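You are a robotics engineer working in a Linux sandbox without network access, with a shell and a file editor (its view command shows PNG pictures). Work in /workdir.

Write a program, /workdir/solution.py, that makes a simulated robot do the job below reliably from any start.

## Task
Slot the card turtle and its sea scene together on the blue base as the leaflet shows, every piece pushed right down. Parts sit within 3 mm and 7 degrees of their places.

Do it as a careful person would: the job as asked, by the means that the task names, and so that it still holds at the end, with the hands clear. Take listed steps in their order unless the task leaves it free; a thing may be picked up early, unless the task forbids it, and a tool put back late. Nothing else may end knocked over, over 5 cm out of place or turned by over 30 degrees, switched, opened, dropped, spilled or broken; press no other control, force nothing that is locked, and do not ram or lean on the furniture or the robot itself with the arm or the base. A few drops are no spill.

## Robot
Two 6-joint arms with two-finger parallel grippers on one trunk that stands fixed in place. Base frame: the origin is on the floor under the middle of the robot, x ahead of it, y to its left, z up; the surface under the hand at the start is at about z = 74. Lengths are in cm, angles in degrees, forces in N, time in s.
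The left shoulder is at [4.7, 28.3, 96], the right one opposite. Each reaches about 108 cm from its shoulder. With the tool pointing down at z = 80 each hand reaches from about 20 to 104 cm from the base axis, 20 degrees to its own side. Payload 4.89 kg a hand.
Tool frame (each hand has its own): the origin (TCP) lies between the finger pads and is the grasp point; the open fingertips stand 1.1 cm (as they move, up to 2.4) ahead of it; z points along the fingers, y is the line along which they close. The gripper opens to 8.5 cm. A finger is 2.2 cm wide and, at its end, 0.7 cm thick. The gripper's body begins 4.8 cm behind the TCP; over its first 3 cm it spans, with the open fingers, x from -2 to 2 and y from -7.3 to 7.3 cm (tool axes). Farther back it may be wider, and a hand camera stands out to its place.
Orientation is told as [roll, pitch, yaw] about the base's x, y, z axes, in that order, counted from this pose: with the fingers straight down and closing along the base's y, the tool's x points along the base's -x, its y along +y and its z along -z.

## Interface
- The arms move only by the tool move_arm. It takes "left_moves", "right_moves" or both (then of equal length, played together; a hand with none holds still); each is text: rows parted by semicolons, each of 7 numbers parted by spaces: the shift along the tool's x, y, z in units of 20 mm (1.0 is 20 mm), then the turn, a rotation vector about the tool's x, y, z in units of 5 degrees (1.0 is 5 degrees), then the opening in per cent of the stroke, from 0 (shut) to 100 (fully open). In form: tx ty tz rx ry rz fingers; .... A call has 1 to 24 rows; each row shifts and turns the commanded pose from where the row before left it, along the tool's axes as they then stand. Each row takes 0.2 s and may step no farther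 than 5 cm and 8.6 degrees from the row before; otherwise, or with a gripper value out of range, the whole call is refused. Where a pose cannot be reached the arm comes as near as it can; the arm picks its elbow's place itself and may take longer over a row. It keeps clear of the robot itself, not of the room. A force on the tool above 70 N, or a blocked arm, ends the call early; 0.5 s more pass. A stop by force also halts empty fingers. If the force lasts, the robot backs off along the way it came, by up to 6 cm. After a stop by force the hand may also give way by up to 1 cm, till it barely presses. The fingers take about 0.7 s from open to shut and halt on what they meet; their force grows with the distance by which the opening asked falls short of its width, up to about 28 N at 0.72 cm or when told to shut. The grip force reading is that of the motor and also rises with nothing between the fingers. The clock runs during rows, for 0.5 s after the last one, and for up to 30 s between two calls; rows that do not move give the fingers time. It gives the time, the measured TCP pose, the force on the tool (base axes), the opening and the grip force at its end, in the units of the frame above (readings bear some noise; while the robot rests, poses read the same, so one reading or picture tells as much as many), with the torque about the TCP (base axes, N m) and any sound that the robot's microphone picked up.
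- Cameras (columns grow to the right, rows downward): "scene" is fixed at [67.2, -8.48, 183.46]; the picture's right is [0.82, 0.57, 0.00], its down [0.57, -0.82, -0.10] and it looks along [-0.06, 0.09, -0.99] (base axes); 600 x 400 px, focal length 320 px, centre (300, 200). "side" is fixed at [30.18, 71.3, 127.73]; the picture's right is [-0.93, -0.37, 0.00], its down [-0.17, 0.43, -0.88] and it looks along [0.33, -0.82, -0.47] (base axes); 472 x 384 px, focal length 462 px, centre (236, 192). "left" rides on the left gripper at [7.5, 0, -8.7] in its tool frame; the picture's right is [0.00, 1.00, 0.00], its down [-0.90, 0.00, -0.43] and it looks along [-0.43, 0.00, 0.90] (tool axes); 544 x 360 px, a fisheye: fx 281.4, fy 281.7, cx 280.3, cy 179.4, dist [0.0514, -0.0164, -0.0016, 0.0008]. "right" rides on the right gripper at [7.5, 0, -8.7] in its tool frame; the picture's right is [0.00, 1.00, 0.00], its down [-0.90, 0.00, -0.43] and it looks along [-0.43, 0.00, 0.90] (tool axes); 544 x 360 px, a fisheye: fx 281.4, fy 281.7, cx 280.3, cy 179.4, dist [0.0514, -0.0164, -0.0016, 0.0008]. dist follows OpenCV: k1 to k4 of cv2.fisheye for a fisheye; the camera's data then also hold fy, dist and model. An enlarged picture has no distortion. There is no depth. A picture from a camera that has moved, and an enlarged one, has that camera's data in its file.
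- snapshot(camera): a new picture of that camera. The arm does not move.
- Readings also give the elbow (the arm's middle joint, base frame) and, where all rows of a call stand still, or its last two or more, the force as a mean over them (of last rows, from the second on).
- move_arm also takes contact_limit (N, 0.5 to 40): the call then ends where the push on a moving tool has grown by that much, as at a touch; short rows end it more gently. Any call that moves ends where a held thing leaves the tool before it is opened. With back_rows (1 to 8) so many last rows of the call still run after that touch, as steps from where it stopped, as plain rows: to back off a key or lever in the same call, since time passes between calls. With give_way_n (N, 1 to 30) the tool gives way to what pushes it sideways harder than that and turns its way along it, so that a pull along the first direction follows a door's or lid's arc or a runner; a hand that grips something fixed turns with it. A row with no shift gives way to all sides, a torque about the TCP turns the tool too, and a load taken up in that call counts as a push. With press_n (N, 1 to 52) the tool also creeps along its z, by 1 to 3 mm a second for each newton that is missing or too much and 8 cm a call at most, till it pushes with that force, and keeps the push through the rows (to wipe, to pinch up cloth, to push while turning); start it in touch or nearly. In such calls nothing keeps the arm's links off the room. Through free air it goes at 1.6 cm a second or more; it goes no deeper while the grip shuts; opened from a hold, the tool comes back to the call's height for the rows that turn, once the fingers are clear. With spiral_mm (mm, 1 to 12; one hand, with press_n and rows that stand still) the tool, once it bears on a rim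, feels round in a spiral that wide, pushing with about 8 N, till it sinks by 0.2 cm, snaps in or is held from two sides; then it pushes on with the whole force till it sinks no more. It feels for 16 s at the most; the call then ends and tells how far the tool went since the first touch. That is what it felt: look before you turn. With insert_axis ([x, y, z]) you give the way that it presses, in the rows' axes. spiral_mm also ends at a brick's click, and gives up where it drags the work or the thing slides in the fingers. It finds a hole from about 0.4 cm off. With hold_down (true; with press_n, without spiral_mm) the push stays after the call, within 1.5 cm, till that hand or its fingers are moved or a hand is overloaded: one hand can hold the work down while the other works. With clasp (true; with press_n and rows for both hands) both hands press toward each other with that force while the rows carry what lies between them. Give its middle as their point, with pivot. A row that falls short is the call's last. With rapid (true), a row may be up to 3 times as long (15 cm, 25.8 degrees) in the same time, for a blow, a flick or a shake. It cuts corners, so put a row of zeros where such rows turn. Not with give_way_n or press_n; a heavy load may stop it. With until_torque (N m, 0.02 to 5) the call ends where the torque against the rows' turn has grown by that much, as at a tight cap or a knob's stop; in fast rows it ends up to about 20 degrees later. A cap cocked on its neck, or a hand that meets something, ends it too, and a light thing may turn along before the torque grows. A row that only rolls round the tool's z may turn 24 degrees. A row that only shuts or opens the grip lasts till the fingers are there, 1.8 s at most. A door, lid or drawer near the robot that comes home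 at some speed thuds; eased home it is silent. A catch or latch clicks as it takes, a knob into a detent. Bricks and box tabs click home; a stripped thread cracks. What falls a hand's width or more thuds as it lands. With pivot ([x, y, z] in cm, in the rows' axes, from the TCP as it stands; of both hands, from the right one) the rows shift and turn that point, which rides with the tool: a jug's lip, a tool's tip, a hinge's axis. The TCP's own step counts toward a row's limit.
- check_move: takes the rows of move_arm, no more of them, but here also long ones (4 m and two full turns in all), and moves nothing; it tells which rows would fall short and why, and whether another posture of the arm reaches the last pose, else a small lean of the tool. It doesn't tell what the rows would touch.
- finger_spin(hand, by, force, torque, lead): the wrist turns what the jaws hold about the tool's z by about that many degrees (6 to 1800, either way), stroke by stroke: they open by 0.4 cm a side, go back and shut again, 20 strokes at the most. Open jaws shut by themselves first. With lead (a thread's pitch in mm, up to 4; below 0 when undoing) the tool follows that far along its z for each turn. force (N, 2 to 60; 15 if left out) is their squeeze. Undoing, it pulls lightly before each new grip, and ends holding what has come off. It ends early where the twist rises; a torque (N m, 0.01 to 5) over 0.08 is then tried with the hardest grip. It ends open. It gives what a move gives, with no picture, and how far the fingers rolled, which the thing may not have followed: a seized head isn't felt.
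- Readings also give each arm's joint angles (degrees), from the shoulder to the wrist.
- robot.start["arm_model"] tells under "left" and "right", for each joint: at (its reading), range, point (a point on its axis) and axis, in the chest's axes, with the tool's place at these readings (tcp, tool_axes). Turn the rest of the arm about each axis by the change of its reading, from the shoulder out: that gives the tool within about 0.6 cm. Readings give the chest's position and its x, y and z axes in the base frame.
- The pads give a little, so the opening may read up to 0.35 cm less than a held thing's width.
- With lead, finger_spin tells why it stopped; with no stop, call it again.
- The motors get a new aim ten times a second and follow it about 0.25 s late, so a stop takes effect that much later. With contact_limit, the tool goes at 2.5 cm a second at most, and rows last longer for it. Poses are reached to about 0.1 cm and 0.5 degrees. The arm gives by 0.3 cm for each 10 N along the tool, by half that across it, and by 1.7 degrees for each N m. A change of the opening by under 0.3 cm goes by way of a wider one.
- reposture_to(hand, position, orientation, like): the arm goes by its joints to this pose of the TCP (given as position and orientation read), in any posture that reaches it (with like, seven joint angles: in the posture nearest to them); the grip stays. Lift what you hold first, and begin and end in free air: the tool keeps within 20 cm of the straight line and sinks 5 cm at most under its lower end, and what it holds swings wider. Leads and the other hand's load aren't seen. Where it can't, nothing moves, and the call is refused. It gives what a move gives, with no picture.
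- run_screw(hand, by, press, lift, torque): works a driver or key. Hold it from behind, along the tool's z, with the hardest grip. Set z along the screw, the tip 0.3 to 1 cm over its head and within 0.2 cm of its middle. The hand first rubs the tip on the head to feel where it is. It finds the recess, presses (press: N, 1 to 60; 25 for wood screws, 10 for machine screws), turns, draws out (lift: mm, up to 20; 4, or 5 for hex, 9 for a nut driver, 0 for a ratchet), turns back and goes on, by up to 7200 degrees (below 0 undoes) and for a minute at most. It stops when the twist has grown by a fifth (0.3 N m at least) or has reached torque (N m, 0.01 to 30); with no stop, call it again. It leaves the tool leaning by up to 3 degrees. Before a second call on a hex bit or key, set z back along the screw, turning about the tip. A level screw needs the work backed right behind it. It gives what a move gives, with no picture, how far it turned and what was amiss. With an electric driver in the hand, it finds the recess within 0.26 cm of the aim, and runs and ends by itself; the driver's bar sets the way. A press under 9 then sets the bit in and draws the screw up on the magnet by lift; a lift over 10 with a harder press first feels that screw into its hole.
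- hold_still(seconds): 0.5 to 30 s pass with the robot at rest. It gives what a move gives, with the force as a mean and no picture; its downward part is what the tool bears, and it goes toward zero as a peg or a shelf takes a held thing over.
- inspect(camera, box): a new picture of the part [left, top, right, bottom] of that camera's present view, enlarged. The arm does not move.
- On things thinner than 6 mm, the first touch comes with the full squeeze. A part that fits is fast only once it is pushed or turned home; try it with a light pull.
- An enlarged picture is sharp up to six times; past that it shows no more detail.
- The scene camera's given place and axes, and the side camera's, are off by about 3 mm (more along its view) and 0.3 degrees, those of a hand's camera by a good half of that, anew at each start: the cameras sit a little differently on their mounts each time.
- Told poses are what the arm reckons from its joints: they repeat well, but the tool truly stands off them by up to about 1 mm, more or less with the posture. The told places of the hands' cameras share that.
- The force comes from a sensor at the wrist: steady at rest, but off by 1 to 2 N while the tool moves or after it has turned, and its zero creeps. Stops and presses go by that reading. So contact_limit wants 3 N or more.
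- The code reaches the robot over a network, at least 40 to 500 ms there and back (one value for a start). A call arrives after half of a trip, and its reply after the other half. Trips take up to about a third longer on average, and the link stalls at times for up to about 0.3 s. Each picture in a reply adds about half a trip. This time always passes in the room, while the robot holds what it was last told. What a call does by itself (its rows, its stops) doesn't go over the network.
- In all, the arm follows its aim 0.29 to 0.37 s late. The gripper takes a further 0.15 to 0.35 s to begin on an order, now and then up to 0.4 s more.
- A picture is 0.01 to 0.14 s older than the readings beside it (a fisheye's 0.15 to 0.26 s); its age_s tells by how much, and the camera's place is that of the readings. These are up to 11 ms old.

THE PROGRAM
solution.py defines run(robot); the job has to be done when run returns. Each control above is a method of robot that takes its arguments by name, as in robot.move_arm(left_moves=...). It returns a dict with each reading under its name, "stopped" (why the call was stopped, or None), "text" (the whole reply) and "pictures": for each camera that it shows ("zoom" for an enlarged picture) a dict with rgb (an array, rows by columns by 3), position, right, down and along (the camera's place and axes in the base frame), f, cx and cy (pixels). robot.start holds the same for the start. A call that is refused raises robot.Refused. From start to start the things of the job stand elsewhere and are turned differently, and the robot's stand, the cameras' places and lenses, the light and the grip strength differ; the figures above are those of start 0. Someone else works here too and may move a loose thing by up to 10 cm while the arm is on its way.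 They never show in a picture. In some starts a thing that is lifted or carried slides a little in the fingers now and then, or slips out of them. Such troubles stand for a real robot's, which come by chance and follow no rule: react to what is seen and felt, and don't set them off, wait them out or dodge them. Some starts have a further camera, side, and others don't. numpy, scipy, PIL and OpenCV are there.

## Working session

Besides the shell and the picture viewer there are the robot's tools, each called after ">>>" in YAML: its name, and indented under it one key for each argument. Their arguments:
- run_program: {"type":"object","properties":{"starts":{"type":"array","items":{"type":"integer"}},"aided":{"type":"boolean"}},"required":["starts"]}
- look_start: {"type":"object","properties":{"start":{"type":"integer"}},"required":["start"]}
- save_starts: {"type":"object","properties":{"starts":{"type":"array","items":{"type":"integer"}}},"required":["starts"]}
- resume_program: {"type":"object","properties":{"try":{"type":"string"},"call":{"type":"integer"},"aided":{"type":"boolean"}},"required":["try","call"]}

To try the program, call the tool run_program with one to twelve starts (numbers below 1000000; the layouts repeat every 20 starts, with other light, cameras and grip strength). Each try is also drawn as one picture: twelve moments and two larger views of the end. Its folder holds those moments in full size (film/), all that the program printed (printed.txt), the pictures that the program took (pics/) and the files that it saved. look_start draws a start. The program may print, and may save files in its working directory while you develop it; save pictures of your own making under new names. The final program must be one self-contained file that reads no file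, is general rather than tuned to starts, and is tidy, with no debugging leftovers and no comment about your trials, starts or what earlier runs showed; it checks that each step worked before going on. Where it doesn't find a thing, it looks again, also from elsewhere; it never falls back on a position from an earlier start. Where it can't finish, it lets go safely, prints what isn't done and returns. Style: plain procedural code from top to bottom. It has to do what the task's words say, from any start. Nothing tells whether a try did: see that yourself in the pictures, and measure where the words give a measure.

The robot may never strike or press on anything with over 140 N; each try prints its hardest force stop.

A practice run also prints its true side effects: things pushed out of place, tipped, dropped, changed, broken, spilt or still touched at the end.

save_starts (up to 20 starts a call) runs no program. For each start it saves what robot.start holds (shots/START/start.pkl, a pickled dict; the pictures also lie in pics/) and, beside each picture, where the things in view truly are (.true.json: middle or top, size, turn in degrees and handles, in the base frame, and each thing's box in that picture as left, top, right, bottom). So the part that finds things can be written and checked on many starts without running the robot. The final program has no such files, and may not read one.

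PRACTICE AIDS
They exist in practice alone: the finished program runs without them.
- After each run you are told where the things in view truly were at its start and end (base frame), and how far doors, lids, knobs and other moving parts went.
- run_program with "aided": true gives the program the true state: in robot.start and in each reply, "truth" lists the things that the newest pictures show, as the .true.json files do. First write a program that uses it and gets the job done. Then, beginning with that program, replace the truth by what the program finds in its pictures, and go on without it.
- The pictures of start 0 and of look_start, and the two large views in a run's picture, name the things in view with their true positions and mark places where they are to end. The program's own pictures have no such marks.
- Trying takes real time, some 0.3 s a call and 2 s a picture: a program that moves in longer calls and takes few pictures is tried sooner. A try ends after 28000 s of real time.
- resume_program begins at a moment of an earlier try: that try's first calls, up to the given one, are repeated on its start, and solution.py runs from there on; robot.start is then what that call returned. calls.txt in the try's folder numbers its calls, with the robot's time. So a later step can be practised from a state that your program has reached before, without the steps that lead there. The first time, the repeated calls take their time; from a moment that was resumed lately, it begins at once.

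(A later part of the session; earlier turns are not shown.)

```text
 746   fit looks_seated small flipper [-0.    0.    0.    0.01  0.    0.  ] q 0.00 s 0.00 v60
 746   NOT SEATED? small flipper
 756 == large flipper [-4.6 -7.3] v62 real 1474
 795 == small flipper [ 5.  -7.3] v65 real 1539
 836 == sign [ 0.  10.1] v68 real 1610
 841   fit find_in_slot sign [ 0.02  0.    0.   -2.59  0.22  0.  ] q 2.48 s 1.58 v68
 875 == seaweed [-10.8  10.1] v71 real 1681
 901   fit observe seaweed [-0.04 -1.74  0.   -0.   -0.    0.05] q 1.70 s 1.02 v72
 912 == seaweed [10.8 10.1] v74 real 1743
 948 == coral [  0.4 -10.1] v77 real 1811
 990 == starfish [-10.8 -10.1] v80 real 1898
1028 == fish [ 10.6 -10.1] v83 real 1959
1093   fit looks_seated tail [-0.   -0.15  0.   -3.13  0.   -0.35] q 1.82 s 0.86 v89
1093   fit looks_seated small flipper [-0.09 -0.16  0.   -2.6   0.   -1.32] q 1.66 s 0.56 v89
All pieces are in place.
real 2063.7473437786102
...................................................................................................................................................................................................................................................................................................................................................................................................................................................................................................................................................................................................................................................................................................................................................................................................................................................................................................................................................................................................................................................................................................................................................................................................................................................................................................................................................................................................................................................................................................................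.........................................

start 31: the program ran to its end; ended at 1234 s after 559 calls; force stops 0; side effects: none; picture: runs/025_start31/film.png
truly, at the start (base frame, cm): long shell rib middle [75.6, 29.9, 79.2], turned -90.0 degrees; short shell rib middle [64.0, 29.7, 78.9], turned -90.0 degrees; short shell rib middle [64.0, -35.7, 78.9], turned -90.0 degrees; large shell arch middle [69.8, 29.7, 78.7], turned -90.0 degrees; medium shell arch middle [58.2, 30.3, 78.5], turned -90.0 degrees; medium shell arch middle [58.2, -35.3, 78.5], turned -90.0 degrees; small shell arch middle [52.4, 29.3, 78.0], turned -90.0 degrees; small shell arch middle [52.4, -34.9, 78.0], turned -90.0 degrees; turtle head middle [69.8, 18.7, 78.9], turned -90.0 degrees; turtle tail middle [52.4, -26.3, 77.4], turned -90.0 degrees; large flipper middle [58.2, 19.0, 77.6], turned -90.0 degrees; large flipper middle [69.8, -28.5, 77.6], turned -90.0 degrees; small flipper middle [52.4, 20.3, 77.2], turned -90.0 degrees; small flipper middle [58.2, -25.0, 77.2], turned -90.0 degrees; seaweed frond middle [75.6, 16.7, 80.7], turned -90.0 degrees; seaweed frond middle [75.6, -25.3, 80.7], turned -90.0 degrees
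truly, at the end (base frame, cm): long shell rib middle [63.9, -3.0, 79.2], turned -90.0 degrees; short shell rib middle [66.9, -3.0, 78.9], turned -90.0 degrees; short shell rib middle [60.9, -3.0, 78.9], turned -90.0 degrees; large shell arch middle [63.9, -2.9, 79.7], turned 0.0 degrees; medium shell arch middle [63.9, -0.2, 79.5], turned -180.0 degrees; medium shell arch middle [63.9, -5.6, 79.5], turned 0.0 degrees; small shell arch middle [63.9, 2.5, 79.0], turned 0.0 degrees; small shell arch middle [63.9, -8.4, 79.0], turned 0.0 degrees; turtle head middle [63.9, 7.7, 78.9], turned -90.0 degrees; turtle tail middle [63.9, -12.7, 77.4], turned -90.0 degrees; large flipper middle [56.5, 1.5, 77.6], turned -90.0 degrees; large flipper middle [71.1, 1.5, 77.6], turned -90.0 degrees; small flipper middle [56.6, -8.0, 77.2], turned -90.0 degrees; small flipper middle [71.2, -8.0, 77.2], turned -90.0 degrees; seaweed frond middle [74.0, 7.9, 80.7], turned -90.0 degrees; seaweed frond middle [74.0, -13.7, 80.7], turned -90.0 degrees
4   search [ 10.6 -10.1   1. ] v83 q 1.14 s 0.31 mid [ 10.6  -10.27   1.31] at [ 10.65 -10.29  -0.03] u[ 1.   -0.01  0.  ] n[-0.01 -1.    0.01] []
1116   search [ 10.6  -10.27   1.31] v87 q 1.95 s 0.50 mid [ 10.59 -10.24   1.3 ] at [ 10.64 -10.25  -0.04] u[1. 0. 0.] n[ 0.   -1.    0.01] []
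1152   fit looks_seated fish [ 0.11 -0.27  0.    0.04  0.    1.09] q 1.34 s 0.39 v91
1152   NOT SEATED? fish
1158   fit looks_seated fish [-0.12 -0.29  0.   -1.54  0.   -0.04] q 2.11 s 0.92 v92
1158   NOT SEATED? fish
1162   fit looks_seated fish [ 0.05 -0.45  0.   -0.36  0.    1.63] q 1.81 s 0.52 v93
1162   NOT SEATED? fish
1162 == fish [ 10.6 -10.1] v94 real 2196
1181   search [ 10.59 -10.24   1.  ] v96 q 1.06 s 0.28 mid [ 10.6  -10.28   1.34] at [ 10.64 -10.3    0.  ] u[ 1. -0. -0.] n[-0.   -1.    0.01] []
1214   search [ 10.6  -10.28   1.34] v100 q 1.94 s 0.51 mid [ 10.61 -10.23   1.32] at [ 10.66 -10.25  -0.02] u[1. 0. 0.] n[ 0.   -1.    0.01] []
All pieces are in place.
real 2284.236170768738
............................................................................................................................................................................................................................................................................................................................................................................................................................................................................................................................................................................................................................................................................................................................................................................................................................................................................................................................................................................................................................................................................................................................................................................................................................................................................................................................................................................................................................................................................................................................................................

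start 32: the program ran to its end; ended at 861 s after 502 calls; force stops 0; side effects: none; picture: runs/025_start32/film.png
truly, at the start (base frame, cm): long shell rib middle [80.6, 24.9, 79.2], turned -90.0 degrees; short shell rib middle [69.0, 24.7, 78.9], turned -90.0 degrees; short shell rib middle [69.0, -40.7, 78.9], turned -90.0 degrees; large shell arch middle [74.8, 24.7, 78.7], turned -90.0 degrees; medium shell arch middle [63.2, 25.3, 78.5], turned -90.0 degrees; medium shell arch middle [63.2, -40.3, 78.5], turned -90.0 degrees; small shell arch middle [57.4, 24.3, 78.0], turned -90.0 degrees; small shell arch middle [57.4, -39.9, 78.0], turned -90.0 degrees; turtle head middle [74.8, 13.7, 78.9], turned -90.0 degrees; turtle tail middle [57.4, -31.3, 77.4], turned -90.0 degrees; large flipper middle [63.2, 14.0, 77.6], turned -90.0 degrees; large flipper middle [74.8, -33.5, 77.6], turned -90.0 degrees; small flipper middle [57.4, 15.3, 77.2], turned -90.0 degrees; small flipper middle [63.2, -30.0, 77.2], turned -90.0 degrees; seaweed frond middle [80.6, 11.7, 80.7], turned -90.0 degrees; seaweed frond middle [80.6, -30.3, 80.7], turned -90.0 degrees
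truly, at the end (base frame, cm): long shell rib middle [68.9, -7.9, 79.2], turned -91.0 degrees; short shell rib middle [71.9, -7.9, 78.9], turned -91.0 degrees; short shell rib middle [65.9, -7.9, 78.9], turned -91.0 degrees; large shell arch middle [68.9, -7.9, 79.7], turned 0.0 degrees; medium shell arch middle [68.9, -5.2, 79.5], turned 0.0 degrees; medium shell arch middle [68.9, -10.6, 79.5], turned 0.0 degrees; small shell arch middle [69.0, -2.5, 79.0], turned 0.0 degrees; small shell arch middle [68.9, -13.3, 79.0], turned -180.0 degrees; turtle head middle [69.0, 2.7, 78.9], turned -90.0 degrees; turtle tail middle [68.9, -17.7, 77.4], turned -90.0 degrees; large flipper middle [61.6, -3.5, 77.6], turned -90.0 degrees; large flipper middle [76.2, -3.5, 77.6], turned -90.0 degrees; small flipper middle [61.7, -13.0, 77.2], turned -90.0 degrees; small flipper middle [76.2, -13.1, 77.2], turned -90.0 degrees; seaweed frond middle [79.1, 2.8, 80.7], turned -90.0 degrees; seaweed frond middle [79.0, -18.7, 80.7], turned -90.0 degrees
ail [9.6 0. ] v45 real 999
 489 == large flipper [-4.6  7.3] v48 real 1063
 525 == small flipper [5.  7.3] v51 real 1128
 549   fit observe small flipper [-0.02 -0.01  0.   -0.    0.   -3.24] q 2.30 s 0.55 v52
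 558   fit looks_seated small flipper [-0.01  0.21  0.   -0.4   0.    0.13] q 0.02 s 0.00 v53
 558   NOT SEATED? small flipper
 566 == large flipper [-4.6 -7.3] v55 real 1207
 599 == small flipper [ 5.  -7.3] v58 real 1266
 632 == sign [ 0.  10.1] v61 real 1329
 667 == seaweed [-10.8  10.1] v64 real 1404
 697 == seaweed [10.8 10.1] v67 real 1463
 726 == coral [  0.4 -10.1] v70 real 1515
 764 == starfish [-10.8 -10.1] v73 real 1590
 795 == fish [ 10.6 -10.1] v76 real 1652
 836   fit looks_seated head [ 0.29 -0.09  0.   -2.04  0.    2.73] q 1.34 s 0.72 v80
 848   fit looks_seated tail [ 0.04 -0.14  0.   -3.79  0.   -0.95] q 1.89 s 0.90 v82
 848   fit looks_seated small flipper [-0.03 -0.15  0.   -2.9   0.   -1.59] q 1.87 s 0.64 v82
All pieces are in place.
real 1758.6268918514252
............................................................................................................................................................................................................................................................................................................................................................................................................................................................................................................................................................................................................................................................................................................................................................................................................................................................................................................................................................................................................................................................................................................................................................................................................................................................................................................................................................................................................................................................................................................................................................

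start 33: the program ran to its end; ended at 907 s after 510 calls; force stops 0; side effects: none; picture: runs/025_start33/film.png
truly, at the start (base frame, cm): long shell rib middle [80.6, 39.9, 79.2], turned -90.0 degrees; short shell rib middle [69.0, 39.7, 78.9], turned -90.0 degrees; short shell rib middle [69.0, -25.7, 78.9], turned -90.0 degrees; large shell arch middle [74.8, 39.7, 78.7], turned -90.0 degrees; medium shell arch middle [63.2, 40.3, 78.5], turned -90.0 degrees; medium shell arch middle [63.2, -25.3, 78.5], turned -90.0 degrees; small shell arch middle [57.4, 39.3, 78.0], turned -90.0 degrees; small shell arch middle [57.4, -24.9, 78.0], turned -90.0 degrees; turtle head middle [74.8, 28.7, 78.9], turned -90.0 degrees; turtle tail middle [57.4, -16.3, 77.4], turned -90.0 degrees; large flipper middle [63.2, 29.0, 77.6], turned -90.0 degrees; large flipper middle [74.8, -18.5, 77.6], turned -90.0 degrees; small flipper middle [57.4, 30.3, 77.2], turned -90.0 degrees; small flipper middle [63.2, -15.0, 77.2], turned -90.0 degrees; seaweed frond middle [80.6, 26.7, 80.7], turned -90.0 degrees; seaweed frond middle [80.6, -15.3, 80.7], turned -90.0 degrees
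truly, at the end (base frame, cm): long shell rib middle [69.0, 7.0, 79.2], turned -90.0 degrees; short shell rib middle [66.0, 7.0, 78.9], turned -90.0 degrees; short shell rib middle [72.0, 7.0, 78.9], turned -90.0 degrees; large shell arch middle [69.0, 7.0, 79.7], turned 0.0 degrees; medium shell arch middle [69.0, 9.7, 79.5], turned 180.0 degrees; medium shell arch middle [69.0, 4.3, 79.5], turned -180.0 degrees; small shell arch middle [69.0, 12.4, 79.0], turned 0.0 degrees; small shell arch middle [68.9, 1.6, 79.0], turned 0.0 degrees; turtle head middle [69.0, 17.7, 78.9], turned -90.0 degrees; turtle tail middle [68.9, -2.7, 77.4], turned -90.0 degrees; large flipper middle [61.7, 11.5, 77.6], turned -90.0 degrees; large flipper middle [76.2, 11.5, 77.6], turned -90.0 degrees; small flipper middle [61.7, 1.9, 77.2], turned -90.0 degrees; small flipper middle [76.2, 1.8, 77.2], turned -90.0 degrees; seaweed frond middle [79.1, 17.8, 80.7], turned -90.0 degrees; seaweed frond middle [79.0, -3.8, 80.7], turned -90.0 degrees
 flipper [5.  7.3] v53 real 1158
 594   fit looks_seated small flipper [0.12 0.15 0.   0.21 0.   1.82] q 0.03 s 0.00 v55
 594   NOT SEATED? small flipper
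 602 == large flipper [-4.6 -7.3] v57 real 1242
 633 == small flipper [ 5.  -7.3] v60 real 1299
 659   fit observe small flipper [-0.05  0.04  0.    0.    0.   -2.74] q 0.81 s 0.29 v61
 670 == sign [ 0.  10.1] v63 real 1374
 674   fit find_in_slot sign [-0.01  0.   -0.05 -2.65 -0.02  0.  ] q 2.50 s 1.59 v63
 703 == seaweed [-10.8  10.1] v66 real 1439
 732 == seaweed [10.8 10.1] v69 real 1490
 766 == coral [  0.4 -10.1] v72 real 1557
 804 == starfish [-10.8 -10.1] v75 real 1626
 835 == fish [ 10.6 -10.1] v78 real 1678
 878   fit looks_seated large flipper [-0.01 -0.16  0.   -3.45  0.   -0.38] q 1.54 s 0.57 v82
 892   fit looks_seated tail [-0.03 -0.14  0.   -3.54  0.   -1.16] q 1.79 s 0.85 v84
 892   fit looks_seated small flipper [-0.04 -0.15  0.   -3.32  0.   -1.66] q 1.73 s 0.60 v84
All pieces are in place.
real 1787.7132811546326
............................................................................................................................................................................................................................................................................................................................................................................................................................................................................................................................................................................................................................................................................................................................................................................................................................................................................................................................................................................................................................................................................................................................................................................................................................................................................................................................................................................................................................................................................................................................................................

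start 34: the program ran to its end; ended at 889 s after 512 calls; force stops 0; side effects: none; picture: runs/025_start34/film.png
truly, at the start (base frame, cm): long shell rib middle [80.6, 29.9, 79.2], turned -90.0 degrees; short shell rib middle [69.0, 29.7, 78.9], turned -90.0 degrees; short shell rib middle [69.0, -35.7, 78.9], turned -90.0 degrees; large shell arch middle [74.8, 29.7, 78.7], turned -90.0 degrees; medium shell arch middle [63.2, 30.3, 78.5], turned -90.0 degrees; medium shell arch middle [63.2, -35.3, 78.5], turned -90.0 degrees; small shell arch middle [57.4, 29.3, 78.0], turned -90.0 degrees; small shell arch middle [57.4, -34.9, 78.0], turned -90.0 degrees; turtle head middle [74.8, 18.7, 78.9], turned -90.0 degrees; turtle tail middle [57.4, -26.3, 77.4], turned -90.0 degrees; large flipper middle [63.2, 19.0, 77.6], turned -90.0 degrees; large flipper middle [74.8, -28.5, 77.6], turned -90.0 degrees; small flipper middle [57.4, 20.3, 77.2], turned -90.0 degrees; small flipper middle [63.2, -25.0, 77.2], turned -90.0 degrees; seaweed frond middle [80.6, 16.7, 80.7], turned -90.0 degrees; seaweed frond middle [80.6, -25.3, 80.7], turned -90.0 degrees
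truly, at the end (base frame, cm): long shell rib middle [69.0, -3.0, 79.2], turned -90.0 degrees; short shell rib middle [72.0, -3.0, 78.9], turned -90.0 degrees; short shell rib middle [66.0, -3.0, 78.9], turned -90.0 degrees; large shell arch middle [69.0, -3.0, 79.7], turned 0.0 degrees; medium shell arch middle [69.0, -0.3, 79.5], turned 0.0 degrees; medium shell arch middle [69.0, -5.6, 79.5], turned -180.0 degrees; small shell arch middle [69.0, 2.4, 79.0], turned 0.0 degrees; small shell arch middle [69.0, -8.3, 79.0], turned 0.0 degrees; turtle head middle [69.1, 7.6, 78.9], turned -90.0 degrees; turtle tail middle [69.0, -12.7, 77.4], turned -90.0 degrees; large flipper middle [61.7, 1.5, 77.6], turned -90.0 degrees; large flipper middle [76.3, 1.4, 77.6], turned -90.0 degrees; small flipper middle [61.7, -8.1, 77.2], turned -90.0 degrees; small flipper middle [76.3, -8.1, 77.2], turned -90.0 degrees; seaweed frond middle [79.1, 7.8, 80.7], turned -90.0 degrees; seaweed frond middle [79.1, -13.8, 80.7], turned -90.0 degrees
== small flipper [ 5.  -7.3] v60 real 1333
 642   fit observe small flipper [ 0.03  0.03  0.   -0.    0.   -1.82] q 0.66 s 0.23 v61
 653 == sign [ 0.  10.1] v63 real 1407
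 686 == seaweed [-10.8  10.1] v66 real 1467
 715 == seaweed [10.8 10.1] v69 real 1525
 747 == coral [  0.4 -10.1] v72 real 1590
 784 == starfish [-10.8 -10.1] v75 real 1658
 816 == fish [ 10.6 -10.1] v78 real 1719
 860   fit looks_seated head [ 0.12 -0.    0.   -2.59  0.    0.98] q 1.49 s 0.82 v82
 860   fit looks_seated large flipper [-0.02  0.04  0.   -2.51  0.   -0.7 ] q 1.54 s 0.75 v82
 860   fit looks_seated large flipper [-0.06 -0.07  0.   -3.61  0.   -0.77] q 1.55 s 0.59 v82
 860   fit looks_seated starfish [-0.03 -0.06  0.   -3.08  0.    0.3 ] q 1.33 s 0.43 v82
 874   fit looks_seated tail [-0.03 -0.12  0.   -5.12  0.   -2.09] q 1.81 s 0.90 v84
 874   NOT SEATED? tail
 874   fit looks_seated small flipper [-0.09 -0.15  0.   -4.81  0.   -1.99] q 1.73 s 0.62 v84
All pieces are in place.
real 1831.3680267333984
............................................................................................................................................................................................................................................................................................................................................................................................................................................................................................................................................................................................................................................................................................................................................................................................................................................................................................................................................................................................................................................................................................................................................................................................................................................................................................................................................................................................................................................................................................................................................................

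start 35: the program ran to its end; ended at 1003 s after 507 calls; force stops 0; side effects: none; picture: runs/025_start35/film.png
truly, at the start (base frame, cm): long shell rib middle [75.6, 29.9, 79.2], turned -90.0 degrees; short shell rib middle [64.0, 29.7, 78.9], turned -90.0 degrees; short shell rib middle [64.0, -35.7, 78.9], turned -90.0 degrees; large shell arch middle [69.8, 29.7, 78.7], turned -90.0 degrees; medium shell arch middle [58.2, 30.3, 78.5], turned -90.0 degrees; medium shell arch middle [58.2, -35.3, 78.5], turned -90.0 degrees; small shell arch middle [52.4, 29.3, 78.0], turned -90.0 degrees; small shell arch middle [52.4, -34.9, 78.0], turned -90.0 degrees; turtle head middle [69.8, 18.7, 78.9], turned -90.0 degrees; turtle tail middle [52.4, -26.3, 77.4], turned -90.0 degrees; large flipper middle [58.2, 19.0, 77.6], turned -90.0 degrees; large flipper middle [69.8, -28.5, 77.6], turned -90.0 degrees; small flipper middle [52.4, 20.3, 77.2], turned -90.0 degrees; small flipper middle [58.2, -25.0, 77.2], turned -90.0 degrees; seaweed frond middle [75.6, 16.7, 80.7], turned -90.0 degrees; seaweed frond middle [75.6, -25.3, 80.7], turned -90.0 degrees
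truly, at the end (base frame, cm): long shell rib middle [63.9, -2.9, 79.2], turned -91.0 degrees; short shell rib middle [66.9, -2.9, 78.9], turned -91.0 degrees; short shell rib middle [60.9, -2.9, 78.9], turned -91.0 degrees; large shell arch middle [63.9, -2.9, 79.7], turned -180.0 degrees; medium shell arch middle [64.0, -0.2, 79.5], turned -180.0 degrees; medium shell arch middle [63.9, -5.6, 79.5], turned 180.0 degrees; small shell arch middle [64.0, 2.5, 79.0], turned 0.0 degrees; small shell arch middle [63.8, -8.3, 79.0], turned 1.0 degrees; turtle head middle [63.9, 7.7, 78.9], turned -90.0 degrees; turtle tail middle [63.9, -12.7, 77.4], turned -90.0 degrees; large flipper middle [56.6, 1.5, 77.6], turned -90.0 degrees; large flipper middle [71.2, 1.4, 77.6], turned -90.0 degrees; small flipper middle [56.6, -8.1, 77.2], turned -89.0 degrees; small flipper middle [71.2, -8.1, 77.2], turned -90.0 degrees; seaweed frond middle [74.0, 7.8, 80.7], turned -90.0 degrees; seaweed frond middle [74.0, -13.7, 80.7], turned -90.0 degrees
2 == large arch [0. 0.] v29 real 570
 296 == medium arch [-2.7  0. ] v32 real 675
 345 == medium arch [2.7 0. ] v35 real 764
 398 == small arch [-5.4  0. ] v38 real 859
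 451   fit looks_seated small arch [ 0.21 -0.13  0.    0.82  0.    0.08] q 1.58 s 0.95 v40
 451 == small arch [5.4 0. ] v41 real 970
 502 == head [-10.1   0. ] v44 real 1059
 540 == tail [9.6 0. ] v47 real 1131
 579 == large flipper [-4.6  7.3] v50 real 1205
 621 == small flipper [5.  7.3] v53 real 1284
 660   fit looks_seated small flipper [-0.01  0.2   0.   -0.38  0.    0.11] q 0.01 s 0.00 v55
 660   NOT SEATED? small flipper
 670 == large flipper [-4.6 -7.3] v57 real 1381
 705 == small flipper [ 5.  -7.3] v60 real 1450
 744 == sign [ 0.  10.1] v63 real 1523
 781 == seaweed [-10.8  10.1] v66 real 1588
 815 == seaweed [10.8 10.1] v69 real 1650
 849 == coral [  0.4 -10.1] v72 real 1719
 890 == starfish [-10.8 -10.1] v75 real 1813
 926 == fish [ 10.6 -10.1] v78 real 1874
All pieces are in place.
real 1992.6475083827972
............................................................................................................................................................................................................................................................................................................................................................................................................................................................................................................................................................................................................................................................................................................................................................................................................................................................................................................................................................................................................................................................................................................................................................................................................................................................................................................................................................................................................................................................................................................................................................

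start 36: the program ran to its end; ended at 984 s after 505 calls; force stops 0; side effects: none; picture: runs/025_start36/film.png
truly, at the start (base frame, cm): long shell rib middle [70.6, 39.9, 79.2], turned -90.0 degrees; short shell rib middle [59.0, 39.7, 78.9], turned -90.0 degrees; short shell rib middle [59.0, -25.7, 78.9], turned -90.0 degrees; large shell arch middle [64.8, 39.7, 78.7], turned -90.0 degrees; medium shell arch middle [53.2, 40.3, 78.5], turned -90.0 degrees; medium shell arch middle [53.2, -25.3, 78.5], turned -90.0 degrees; small shell arch middle [47.4, 39.3, 78.0], turned -90.0 degrees; small shell arch middle [47.4, -24.9, 78.0], turned -90.0 degrees; turtle head middle [64.8, 28.7, 78.9], turned -90.0 degrees; turtle tail middle [47.4, -16.3, 77.4], turned -90.0 degrees; large flipper middle [53.2, 29.0, 77.6], turned -90.0 degrees; large flipper middle [64.8, -18.5, 77.6], turned -90.0 degrees; small flipper middle [47.4, 30.3, 77.2], turned -90.0 degrees; small flipper middle [53.2, -15.0, 77.2], turned -90.0 degrees; seaweed frond middle [70.6, 26.7, 80.7], turned -90.0 degrees; seaweed frond middle [70.6, -15.3, 80.7], turned -90.0 degrees
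truly, at the end (base frame, cm): long shell rib middle [59.0, 7.0, 79.2], turned -89.0 degrees; short shell rib middle [62.0, 7.0, 78.9], turned -89.0 degrees; short shell rib middle [56.0, 7.0, 78.9], turned -89.0 degrees; large shell arch middle [59.0, 7.1, 79.7], turned -180.0 degrees; medium shell arch middle [59.0, 9.8, 79.5], turned -180.0 degrees; medium shell arch middle [59.0, 4.3, 79.5], turned -180.0 degrees; small shell arch middle [58.9, 12.5, 79.0], turned 0.0 degrees; small shell arch middle [59.1, 1.6, 79.0], turned 0.0 degrees; turtle head middle [59.0, 17.7, 78.9], turned -90.0 degrees; turtle tail middle [59.0, -2.7, 77.4], turned -90.0 degrees; large flipper middle [51.6, 11.5, 77.6], turned -90.0 degrees; large flipper middle [66.3, 11.5, 77.6], turned -90.0 degrees; small flipper middle [51.7, 1.9, 77.2], turned -90.0 degrees; small flipper middle [66.3, 2.0, 77.2], turned -90.0 degrees; seaweed frond middle [69.1, 17.9, 80.7], turned -90.0 degrees; seaweed frond middle [69.1, -3.7, 80.7], turned -90.0 degrees
59 == large flipper [-4.6  7.3] v48 real 1136
 599 == small flipper [5.  7.3] v51 real 1207
 640   fit looks_seated small flipper [ 0.01  0.14  0.   -0.64  0.    0.88] q 0.33 s 0.05 v53
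 640   NOT SEATED? small flipper
 650 == large flipper [-4.6 -7.3] v55 real 1301
 684 == small flipper [ 5.  -7.3] v58 real 1366
 723 == sign [ 0.  10.1] v61 real 1441
 761 == seaweed [-10.8  10.1] v64 real 1511
 794 == seaweed [10.8 10.1] v67 real 1566
 828 == coral [  0.4 -10.1] v70 real 1625
 869 == starfish [-10.8 -10.1] v73 real 1704
 904 == fish [ 10.6 -10.1] v76 real 1769
 952   fit looks_seated head [ 0.3  -0.07  0.   -1.31  0.    3.8 ] q 1.39 s 0.74 v80
 952   fit looks_seated large flipper [ 0.05 -0.11  0.   -2.53  0.   -0.45] q 1.56 s 0.74 v80
 966   fit looks_seated tail [-0.05 -0.13  0.   -6.47  0.   -1.84] q 1.64 s 0.82 v82
 966   NOT SEATED? tail
 966   fit looks_seated small flipper [-0.06 -0.15  0.   -2.63  0.   -1.5 ] q 1.84 s 0.61 v82
All pieces are in place.
real 1883.8649263381958
............................................................................................................................................................................................................................................................................................................................................................................................................................................................................................................................................................................................................................................................................................................................................................................................................................................................................................................................................................................................................................................................................................................................................................................................................................................................................................................................................................................................................................................................................................................................................................

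start 37: the program ran to its end; ended at 931 s after 521 calls; force stops 0; side effects: none; picture: runs/025_start37/film.png
truly, at the start (base frame, cm): long shell rib middle [75.6, 29.9, 79.2], turned -90.0 degrees; short shell rib middle [64.0, 29.7, 78.9], turned -90.0 degrees; short shell rib middle [64.0, -35.7, 78.9], turned -90.0 degrees; large shell arch middle [69.8, 29.7, 78.7], turned -90.0 degrees; medium shell arch middle [58.2, 30.3, 78.5], turned -90.0 degrees; medium shell arch middle [58.2, -35.3, 78.5], turned -90.0 degrees; small shell arch middle [52.4, 29.3, 78.0], turned -90.0 degrees; small shell arch middle [52.4, -34.9, 78.0], turned -90.0 degrees; turtle head middle [69.8, 18.7, 78.9], turned -90.0 degrees; turtle tail middle [52.4, -26.3, 77.4], turned -90.0 degrees; large flipper middle [58.2, 19.0, 77.6], turned -90.0 degrees; large flipper middle [69.8, -28.5, 77.6], turned -90.0 degrees; small flipper middle [52.4, 20.3, 77.2], turned -90.0 degrees; small flipper middle [58.2, -25.0, 77.2], turned -90.0 degrees; seaweed frond middle [75.6, 16.7, 80.7], turned -90.0 degrees; seaweed frond middle [75.6, -25.3, 80.7], turned -90.0 degrees
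truly, at the end (base frame, cm): long shell rib middle [64.0, -2.9, 79.2], turned -89.0 degrees; short shell rib middle [67.0, -2.9, 78.9], turned -89.0 degrees; short shell rib middle [61.0, -2.9, 78.9], turned -89.0 degrees; large shell arch middle [64.0, -3.0, 79.7], turned -180.0 degrees; medium shell arch middle [64.0, -0.3, 79.5], turned 0.0 degrees; medium shell arch middle [64.1, -5.7, 79.5], turned 0.0 degrees; small shell arch middle [63.9, 2.4, 79.0], turned 0.0 degrees; small shell arch middle [64.0, -8.3, 79.0], turned 0.0 degrees; turtle head middle [64.0, 7.6, 78.9], turned -90.0 degrees; turtle tail middle [64.1, -12.7, 77.4], turned -90.0 degrees; large flipper middle [56.7, 1.5, 77.6], turned -90.0 degrees; large flipper middle [71.3, 1.5, 77.6], turned -90.0 degrees; small flipper middle [56.7, -8.1, 77.2], turned -90.0 degrees; small flipper middle [71.4, -8.1, 77.2], turned -90.0 degrees; seaweed frond middle [74.1, 7.8, 80.7], turned -90.0 degrees; seaweed frond middle [74.1, -13.8, 80.7], turned -90.0 degrees
51 -0.04 -0.37]
 743   pressed left -0.03 True [-0.02  0.07  0.03 -0.19  0.    0.13]
 747 == seaweed [10.8 10.1] v70 real 1601
 779 == coral [  0.4 -10.1] v73 real 1665
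 817 == starfish [-10.8 -10.1] v76 real 1746
 849 == fish [ 10.6 -10.1] v79 real 1809
 894   fit looks_seated head [ 0.26  0.01  0.   -1.16  0.    3.74] q 1.49 s 0.79 v83
 907   fit looks_seated tail [ 0.02 -0.12  0.   -7.9   0.   -2.42] q 1.72 s 0.89 v85
 907   NOT SEATED? tail
 907   fit looks_seated small flipper [ 0.05  0.    0.   -3.8   0.   -0.03] q 1.55 s 0.69 v85
 907   fit looks_seated small flipper [-0.02 -0.14  0.   -5.41  0.   -1.9 ] q 1.70 s 0.63 v85
 907   NOT SEATED? small flipper
 907   fit looks_seated coral [-0.03 -0.17  0.   -4.21  0.    0.01] q 1.18 s 0.37 v85
 911   fit looks_seated tail [ 0.03 -0.13  0.   -5.49  0.    1.95] q 2.11 s 0.85 v86
 911   NOT SEATED? tail
 915   fit looks_seated tail [ 0.01 -0.13  0.   -4.6   0.   -1.98] q 2.11 s 0.65 v87
All pieces are in place.
real 1936.4238286018372
............................................................................................................................................................................................................................................................................................................................................................................................................................................................................................................................................................................................................................................................................................................................................................................................................................................................................................................................................................................................................................................................................................................................................................................................................................................................................................................................................................................................................................................................................................................................................................

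start 38: the program ran to its end; ended at 974 s after 520 calls; force stops 0; side effects: none; picture: runs/025_start38/film.png
truly, at the start (base frame, cm): long shell rib middle [75.6, 39.9, 79.2], turned -90.0 degrees; short shell rib middle [64.0, 39.7, 78.9], turned -90.0 degrees; short shell rib middle [64.0, -25.7, 78.9], turned -90.0 degrees; large shell arch middle [69.8, 39.7, 78.7], turned -90.0 degrees; medium shell arch middle [58.2, 40.3, 78.5], turned -90.0 degrees; medium shell arch middle [58.2, -25.3, 78.5], turned -90.0 degrees; small shell arch middle [52.4, 39.3, 78.0], turned -90.0 degrees; small shell arch middle [52.4, -24.9, 78.0], turned -90.0 degrees; turtle head middle [69.8, 28.7, 78.9], turned -90.0 degrees; turtle tail middle [52.4, -16.3, 77.4], turned -90.0 degrees; large flipper middle [58.2, 29.0, 77.6], turned -90.0 degrees; large flipper middle [69.8, -18.5, 77.6], turned -90.0 degrees; small flipper middle [52.4, 30.3, 77.2], turned -90.0 degrees; small flipper middle [58.2, -15.0, 77.2], turned -90.0 degrees; seaweed frond middle [75.6, 26.7, 80.7], turned -90.0 degrees; seaweed frond middle [75.6, -15.3, 80.7], turned -90.0 degrees
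truly, at the end (base frame, cm): long shell rib middle [64.0, 7.0, 79.2], turned -91.0 degrees; short shell rib middle [67.0, 7.0, 78.9], turned -91.0 degrees; short shell rib middle [61.0, 7.0, 78.9], turned -91.0 degrees; large shell arch middle [63.9, 7.0, 79.7], turned 0.0 degrees; medium shell arch middle [64.0, 9.7, 79.5], turned 180.0 degrees; medium shell arch middle [63.9, 4.3, 79.5], turned -180.0 degrees; small shell arch middle [64.0, 12.4, 79.0], turned 180.0 degrees; small shell arch middle [63.9, 1.6, 79.0], turned 0.0 degrees; turtle head middle [64.0, 17.7, 78.9], turned -90.0 degrees; turtle tail middle [63.9, -2.7, 77.4], turned -90.0 degrees; large flipper middle [56.7, 11.5, 77.6], turned -90.0 degrees; large flipper middle [71.3, 11.5, 77.6], turned -90.0 degrees; small flipper middle [56.6, 2.0, 77.2], turned -90.0 degrees; small flipper middle [71.2, 2.0, 77.2], turned -90.0 degrees; seaweed frond middle [74.1, 17.9, 80.7], turned -90.0 degrees; seaweed frond middle [74.3, -3.7, 80.7], turned -90.0 degrees
 697   fit find_in_slot sign [ 0.02  0.   -0.11 -2.6   0.1  -0.  ] q 2.46 s 1.58 v61
 727 == seaweed [-10.8  10.1] v64 real 1545
 759 == seaweed [10.8 10.1] v67 real 1606
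 792 == coral [  0.4 -10.1] v70 real 1667
 832 == starfish [-10.8 -10.1] v73 real 1744
 865 == fish [ 10.6 -10.1] v76 real 1808
 889   fit observe fish [ 0.68  3.22  0.   -0.    0.   -2.86] q 0.00 s 0.00 v77
 894   meet [23.66 -0.    7.32] lean 29 taker tip [-1.91  1.32 -0.  ] [ 0.26 -0.97 -0.  ]
 914   handed over
 945   fit looks_seated head [ 0.26 -0.08  0.   -1.58  0.    3.38] q 1.33 s 0.70 v81
 957   fit looks_seated tail [ 0.04 -0.14  0.   -6.03  0.   -0.82] q 1.54 s 0.77 v83
 957   NOT SEATED? tail
 957   fit looks_seated small flipper [-0.03 -0.16  0.   -3.65  0.   -0.96] q 1.61 s 0.57 v83
 957   fit looks_seated seaweed [ 0.03  0.03  0.   -3.    0.    0.2 ] q 1.69 s 1.20 v83
 957   fit looks_seated coral [-0.05 -0.17  0.   -3.32  0.    0.02] q 1.20 s 0.36 v83
All pieces are in place.
real 2002.7781417369843
............................................................................................................................................................................................................................................................................................................................................................................................................................................................................................................................................................................................................................................................................................................................................................................................................................................................................................................................................................................................................................................................................................................................................................................................................................................................................................................................................................................................................................................................................................................................................................

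start 39: the program ran to its end; ended at 3033 s after 1186 calls; force stops 0; side effects: none; picture: runs/025_start39/film.png
truly, at the start (base frame, cm): long shell rib middle [65.6, 39.9, 79.2], turned -90.0 degrees; short shell rib middle [54.0, 39.7, 78.9], turned -90.0 degrees; short shell rib middle [54.0, -25.7, 78.9], turned -90.0 degrees; large shell arch middle [59.8, 39.7, 78.7], turned -90.0 degrees; medium shell arch middle [48.2, 40.3, 78.5], turned -90.0 degrees; medium shell arch middle [48.2, -25.3, 78.5], turned -90.0 degrees; small shell arch middle [42.4, 39.3, 78.0], turned -90.0 degrees; small shell arch middle [42.4, -24.9, 78.0], turned -90.0 degrees; turtle head middle [59.8, 28.7, 78.9], turned -90.0 degrees; turtle tail middle [42.4, -16.3, 77.4], turned -90.0 degrees; large flipper middle [48.2, 29.0, 77.6], turned -90.0 degrees; large flipper middle [59.8, -18.5, 77.6], turned -90.0 degrees; small flipper middle [42.4, 30.3, 77.2], turned -90.0 degrees; small flipper middle [48.2, -15.0, 77.2], turned -90.0 degrees; seaweed frond middle [65.6, 26.7, 80.7], turned -90.0 degrees; seaweed frond middle [65.6, -15.3, 80.7], turned -90.0 degrees
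truly, at the end (base frame, cm): long shell rib middle [52.7, 6.8, 80.1], turned -93.0 degrees; short shell rib middle [57.7, 35.2, 74.1], turned 90.0 degrees; short shell rib middle [54.4, -49.0, 78.9], turned -88.0 degrees; large shell arch middle [58.2, 16.6, 78.7], turned -88.0 degrees; medium shell arch middle [46.4, 16.8, 78.5], turned -88.0 degrees; medium shell arch middle [48.6, -48.8, 78.5], turned -88.0 degrees; small shell arch middle [40.6, 15.5, 78.0], turned -88.0 degrees; small shell arch middle [42.8, -48.6, 78.0], turned -88.0 degrees; turtle head middle [56.3, 7.4, 76.4], turned -126.0 degrees; turtle tail middle [42.5, -40.0, 77.4], turned -88.0 degrees; large flipper middle [46.7, 5.5, 77.6], turned -88.0 degrees; large flipper middle [59.9, -41.6, 77.6], turned -88.0 degrees; small flipper middle [40.9, 6.5, 77.2], turned -88.0 degrees; small flipper middle [48.3, -38.6, 77.2], turned -88.0 degrees; seaweed frond middle [67.8, -2.4, 75.4], turned -166.0 degrees; seaweed frond middle [65.9, -38.2, 80.7], turned -88.0 degrees
.65  0.  ] n[ 0.07  0.08 -0.99] []
2861   search [3.61 6.45 0.38] v278 q 1.61 s 1.37 mid [3.6  6.46 0.4 ] at [1.72 4.24 0.15] u[-0.76  0.65  0.  ] n[ 0.05  0.07 -1.  ] []
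2861   plan right cost 4.23 width 6.2 depth 0.15 lean 5 tip [4.37 2.89 0.63] ax [0. 0. 1.] open 7.6
2884   took [ 0.04 -0.06  0.08 -0.14  0.24  0.1 ] 6.24 [-0.4, -0.6, 0.6]
2886   meet [19.13 -5.3   5.88] lean 45 taker tip [-0.5   3.41 -0.  ] [ 0. -1. -0.]
2914   handed over
long rib: it is not in the left hand
2955   search [ 8.01 -4.32  1.  ] v281 q 1.28 s 0.91 mid [-0.13 -2.32  2.41] at [-1.4  -4.26  0.64] u[-0.84  0.55  0.  ] n[ 0.33  0.51 -0.8 ] []
2992   search [-0.13 -2.32  2.41] v285 q 1.29 s 1.03 mid [-0.11 -2.32  2.5 ] at [-1.38 -4.25  0.71] u[-0.84  0.55 -0.  ] n[ 0.34  0.51 -0.79] []
2992   plan right cost 1.32 width 0.3 depth 2.40 lean 16 tip [-0.5   4.51 -0.  ] ax [ 0. -1. -0.] open 3.8
3014   took [ 0.    0.05 -0.15 -0.61 -0.31 -0.12] 1.57 [0.7, 0.7, 3.8]
long rib: it is not in the right hand
TIME CAP
............................................................................................................................................................................................................................................................................................................................................................................................................................................................................................................................................................................................................................................................................................................................................................................................................................................................................................................................................................................................................................................................................................................................................................................................................................................................................................................................................................................................................................................................................................................................................................
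```

```bash
cd /workdir && cp solution.py dev/sol_025.py && head -c 6000 runs/025_start39/printed.txt; ls runs/025_start39 | head; grep -n "" runs/025_start39/calls.txt | sed -n 1,5p
```

```text
  30 left [53.93  7.06 76.39] [ 0.16  0.03  0.18  0.17  0.08 -0.04]
  60 right [53.97  6.92 76.37] [-0.15 -0.04  0.18  0.06 -0.11  0.01]
  88 survey missing [] 18
  88 == short rib [0. 3.] v18 real 319
 143   off ['build', 'insert', 'travel'] left [-0.    2.9   7.98] [-0.1   0.38 -0.81 -0.3   0.59 -0.07]
 146   fit observe short rib [-0.18 -0.18  0.    0.    0.    4.44] q 0.33 s 0.19 v19
 153   meet [-32.67  -1.7    7.72] lean 40 taker tip [ 4.18  1.24 -0.  ] [-0.5  -0.87 -0.  ]
 154   off ['build', 'hand_over', 'travel'] left [ 0.03  2.99 14.99] [ 0.12 -0.03  0.92 -0.27 -0.01  0.19]
 179   handed over
 202   fit observe short rib [ 1.83 -5.16  0.    0.    0.   44.22] q 0.39 s 0.26 v20
 209   meet [26.38 -4.08  6.36] lean 43 taker tip [ 0.    2.61 -0.  ] [ 0. -1. -0.]
 233   handed over
 257   pressed left 0.86 False [ 0.04  0.03 -0.86 -0.2  -0.06  0.33]
 282   pressed left 0.87 True [ 0.06 -0.03 -0.87  0.1  -0.1   0.53]
 307   pressed left 0.83 True [-0.02  0.1  -0.83  0.2   0.    0.13]
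short rib: it does not go in
 327   pressed left 0.86 False [-0.05 -0.01 -0.86  0.2   0.06 -0.17]
 352   pressed left 0.82 True [ 0.02  0.02 -0.82 -0.4  -0.08  0.53]
 377   pressed left 0.84 True [-0.02  0.14 -0.84  0.    0.03  0.33]
short rib: it does not go in
 382   put_down
 418   search [-28.04   0.     1.  ] v35 q 0.95 s 0.14 mid [-28.1   -0.88   2.28] at [-28.02  -0.62  -0.27] u[-1.    0.03 -0.03] n[0.03 0.99 0.11] []
 451   search [-28.1   -0.88   2.28] v39 q 0.49 s 0.11 mid [-27.97  -0.24   2.22] at [-27.94  -0.17  -0.34] u[-1.    0.   -0.01] n[0.   1.   0.03] []
 475   search [-29   0   1] v42 q 0.82 s 0.14 mid [-28.21  -0.74   2.23] at [-28.25  -0.58  -0.33] u[ 1.    0.04 -0.01] n[ 0.03 -1.   -0.06] []
 507   search [-28.21  -0.74   2.23] v46 q 0.50 s 0.11 mid [-27.99  -0.25   2.24] at [-27.94  -0.18  -0.32] u[-1.    0.   -0.02] n[0.   1.   0.03] []
 535   search [0 0 1] v49 q 0.00 s 0.00 mid [ 13.81 -12.36  15.98] at [ 11.27 -12.07  16.11] u[0.1  0.45 0.89] n[ 0.08  0.89 -0.46] []
 559   search [29  0  1] v52 q 0.00 s 0.00 mid [ 12.17 -10.73   7.87] at [ 14.05 -10.36   6.17] u[-0.29  0.95 -0.12] n[0.61 0.28 0.74] []
 586   search [-29  14   1] v55 q 0.49 s 0.11 mid [-28.23  -0.27   2.2 ] at [-28.23  -0.23  -0.36] u[ 1.  0. -0.] n[ 0.   -1.   -0.02] []
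 618   search [-28.23  -0.27   2.2 ] v59 q 0.49 s 0.11 mid [-27.96  -0.27   2.23] at [-27.92  -0.18  -0.33] u[-1.   -0.   -0.02] n[-0.    1.    0.03] []
 647   search [ 0 14  1] v62 q 0.11 s 0.02 mid [-17.53   2.22   6.65] at [-19.47   2.27   8.32] u[0.62 0.31 0.72] n[-0.19  0.95 -0.24] []
 671   search [29 14  1] v65 q 0.00 s 0.00 mid [10.37 -4.17  7.21] at [10.1  -1.63  7.21] u[-0.99 -0.1  -0.  ] n[-0.  0.  1.] []
 698   search [-29 -14   1] v68 q 0.53 s 0.31 mid [-28.06   0.67   0.51] at [-28.13  -1.8   -0.18] u[-1.    0.03 -0.  ] n[ 0.01  0.27 -0.96] []
 729   search [-28.06   0.67   0.51] v72 q 0.56 s 0.11 mid [-28.    -0.47   2.24] at [-27.94  -0.17  -0.3 ] u[-1.   -0.01 -0.02] n[-0.01  0.99  0.12] []
 758   search [  0 -14   1] v75 q 0.09 s 0.01 mid [-19.06 -16.31  13.29] at [-19.75 -16.13  10.83] u[ 0.77  0.62 -0.17] n[ 0.58 -0.78 -0.22] []
 782   search [ 29 -14   1] v78 q 0.08 s 0.01 mid [49.2  -8.51 14.36] at [47.   -9.   15.56] u[-0.47 -0.05 -0.88] n[ 0.19 -0.98 -0.05] []
 782   plan left cost 0.11 width 0.3 depth 3.40 lean 7 tip [ 0.    2.71 -0.  ] ax [ 0. -1. -0.] open 2.0
 803   took [ 0.05  0.03  0.08  0.   -0.05 -0.09] 0.29 [0.1, -0.2, 0.6]
 818   fit observe short rib [ 0.26 -1.13  0.   -0.   -0.    1.15] q 1.40 s 0.87 v79
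 826   pressed left 0.87 False [ 0.04 -0.02 -0.87 -0.1  -0.06  0.13]
 851   pressed left 0.77 True [ 0.05  0.06 -0.77  0.3  -0.2   0.23]
 876   pressed left 0.80 True [ 0.1  -0.06 -0.8  -0.29  0.22  0.53]
short rib: it does not go in
 896   pressed left 0.88 False [-0.02  0.07 -0.88  0.2  -0.19 -0.07]
 921   pressed left 0.82 True [ 0.07 -0.07 -0.82  0.    0.15  0.33]
 946   pressed left 0.81 True [ 0.03 -0.04 -0.81 -0.09  0.12  0.83]
short rib: it does not go in
 952   put_down
 988   search [-28.05  -0.01   1.  ] v93 q 0.83 s 0.14 mid [-28.08  -0.61   2.2 ] at [-28.09  -0.43  -0.35] u[-1.   -0.04  0.  ] n[-0.04  1.    0.07] []
1020   search [-28.08  -0.61   2.2 ] v97 q 0.51 s 0.11 mid [-28.02  -0.27   2.21] at [-28.03  -0.23  -0.35] u[-1.    0.01  0.  ] n[0.01 1.   0.02] []
1046   search [-29   0   1] v100 q 0.81 s 0.15 mid [-28.2   -0.72   2.23] at [-28.25  -0.58  -0.32] u[ 1.    0.04 -0.02] n[ 0.04 -1.   -0.06] []
1077   search [-28.2   -0.72   2.23] v104 q 0.50 s 0.11 mid [-27.97  -0.28   2.23] at [-27.93  -0.21  -0.33] u[-1.   -0.   -0.02] n[-0.    1.    0.03] []
1107   search [0 0 1] v107 q 0.00 s 0.00 mid [14.47 19.17 10.45] at [16.98 19.67 10.45] u[-0.2   0.98 -0.  ] n[-0.  0.  1.] []
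1132   search [29  0  1] v110 q 0.00 s 0.00 mid [41.94 17.46 10.64] at [43.44 15.38 10.64] u[-0.81 -0.59 -0.  ] n[ 0. -0. -1.] []
1160   search [-29  14   1] v113 q 0.51 s 0.11 mid [-28.18  -0.29   2.2 ] at [-28.18  -0.27  -0.36] u[ 1.   -0.01 -0.  ] n[-0.01 -1.   -0.01] []
1192   search [-28.18  -0.29   2.2 ] v117 q 0.49 s 0.11 mid [-27.95  -0.26   2.26] at [-27.89  -0.2   -0.29] u[-1.    0.   -0.02] n[0.   1.   0.02] []
1222   search [ 0 14  1] v120 q 0.09 s 0.01 mid [-19.8    1.93   6.81] at [-19.81   2.81   9.22] u[-0.98 -0.17  0.06] n[ 0.18 -0.92  0.34] []
1247   search [29 14  1] v123 q 0.00 s 0.00 mid [11.28 -4.7   6.27] at [10.66 -6.87  7.49] u[0.61 0.25 0.75] n[-0.76  0.47  0.45] []
1274   search [-29 -14   1] v126 q 0.61 s 0.33 mid [-28.25   0.71   0.39] at [-28.17  -1.77  -0.24] u[1.   0.03 0.01] n[-0.   -0.25  0.97] []
1307   search [-28.25   0.71   0.39] v130 q 0.58 s 0.12 mid [-27.99  -0.48   2.25] at [-27.94  -0.19  -0.3 ] u[-1.   -0.   -0.02] n[-0.    0.99  0.11] []
1337   search [  0 -14   1] v133 q 0.09 s 0.01 mid [-19.52 -15.69  12.38] at [-20.21 -15.44   9.92] u[ 0.75  0.65 -0.15] n[ 0.61 -0.75 -0.25] []
1362   search [ 29 -14   1] v136 q 0.07 s 0.01 mid [ 49.04 -10.14  14.05] at [ 46.75 -10.12  15.2calls.txt
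film
film.png
pics
printed.txt
solution.py
v000.pkl
v001.pkl
v002.pkl
v003.pkl
1:1 2.1 s move_arm
2:2 4.9 s move_arm
3:3 5.2 s snapshot
4:4 8.7 s move_arm
5:5 9.0 s inspect
```

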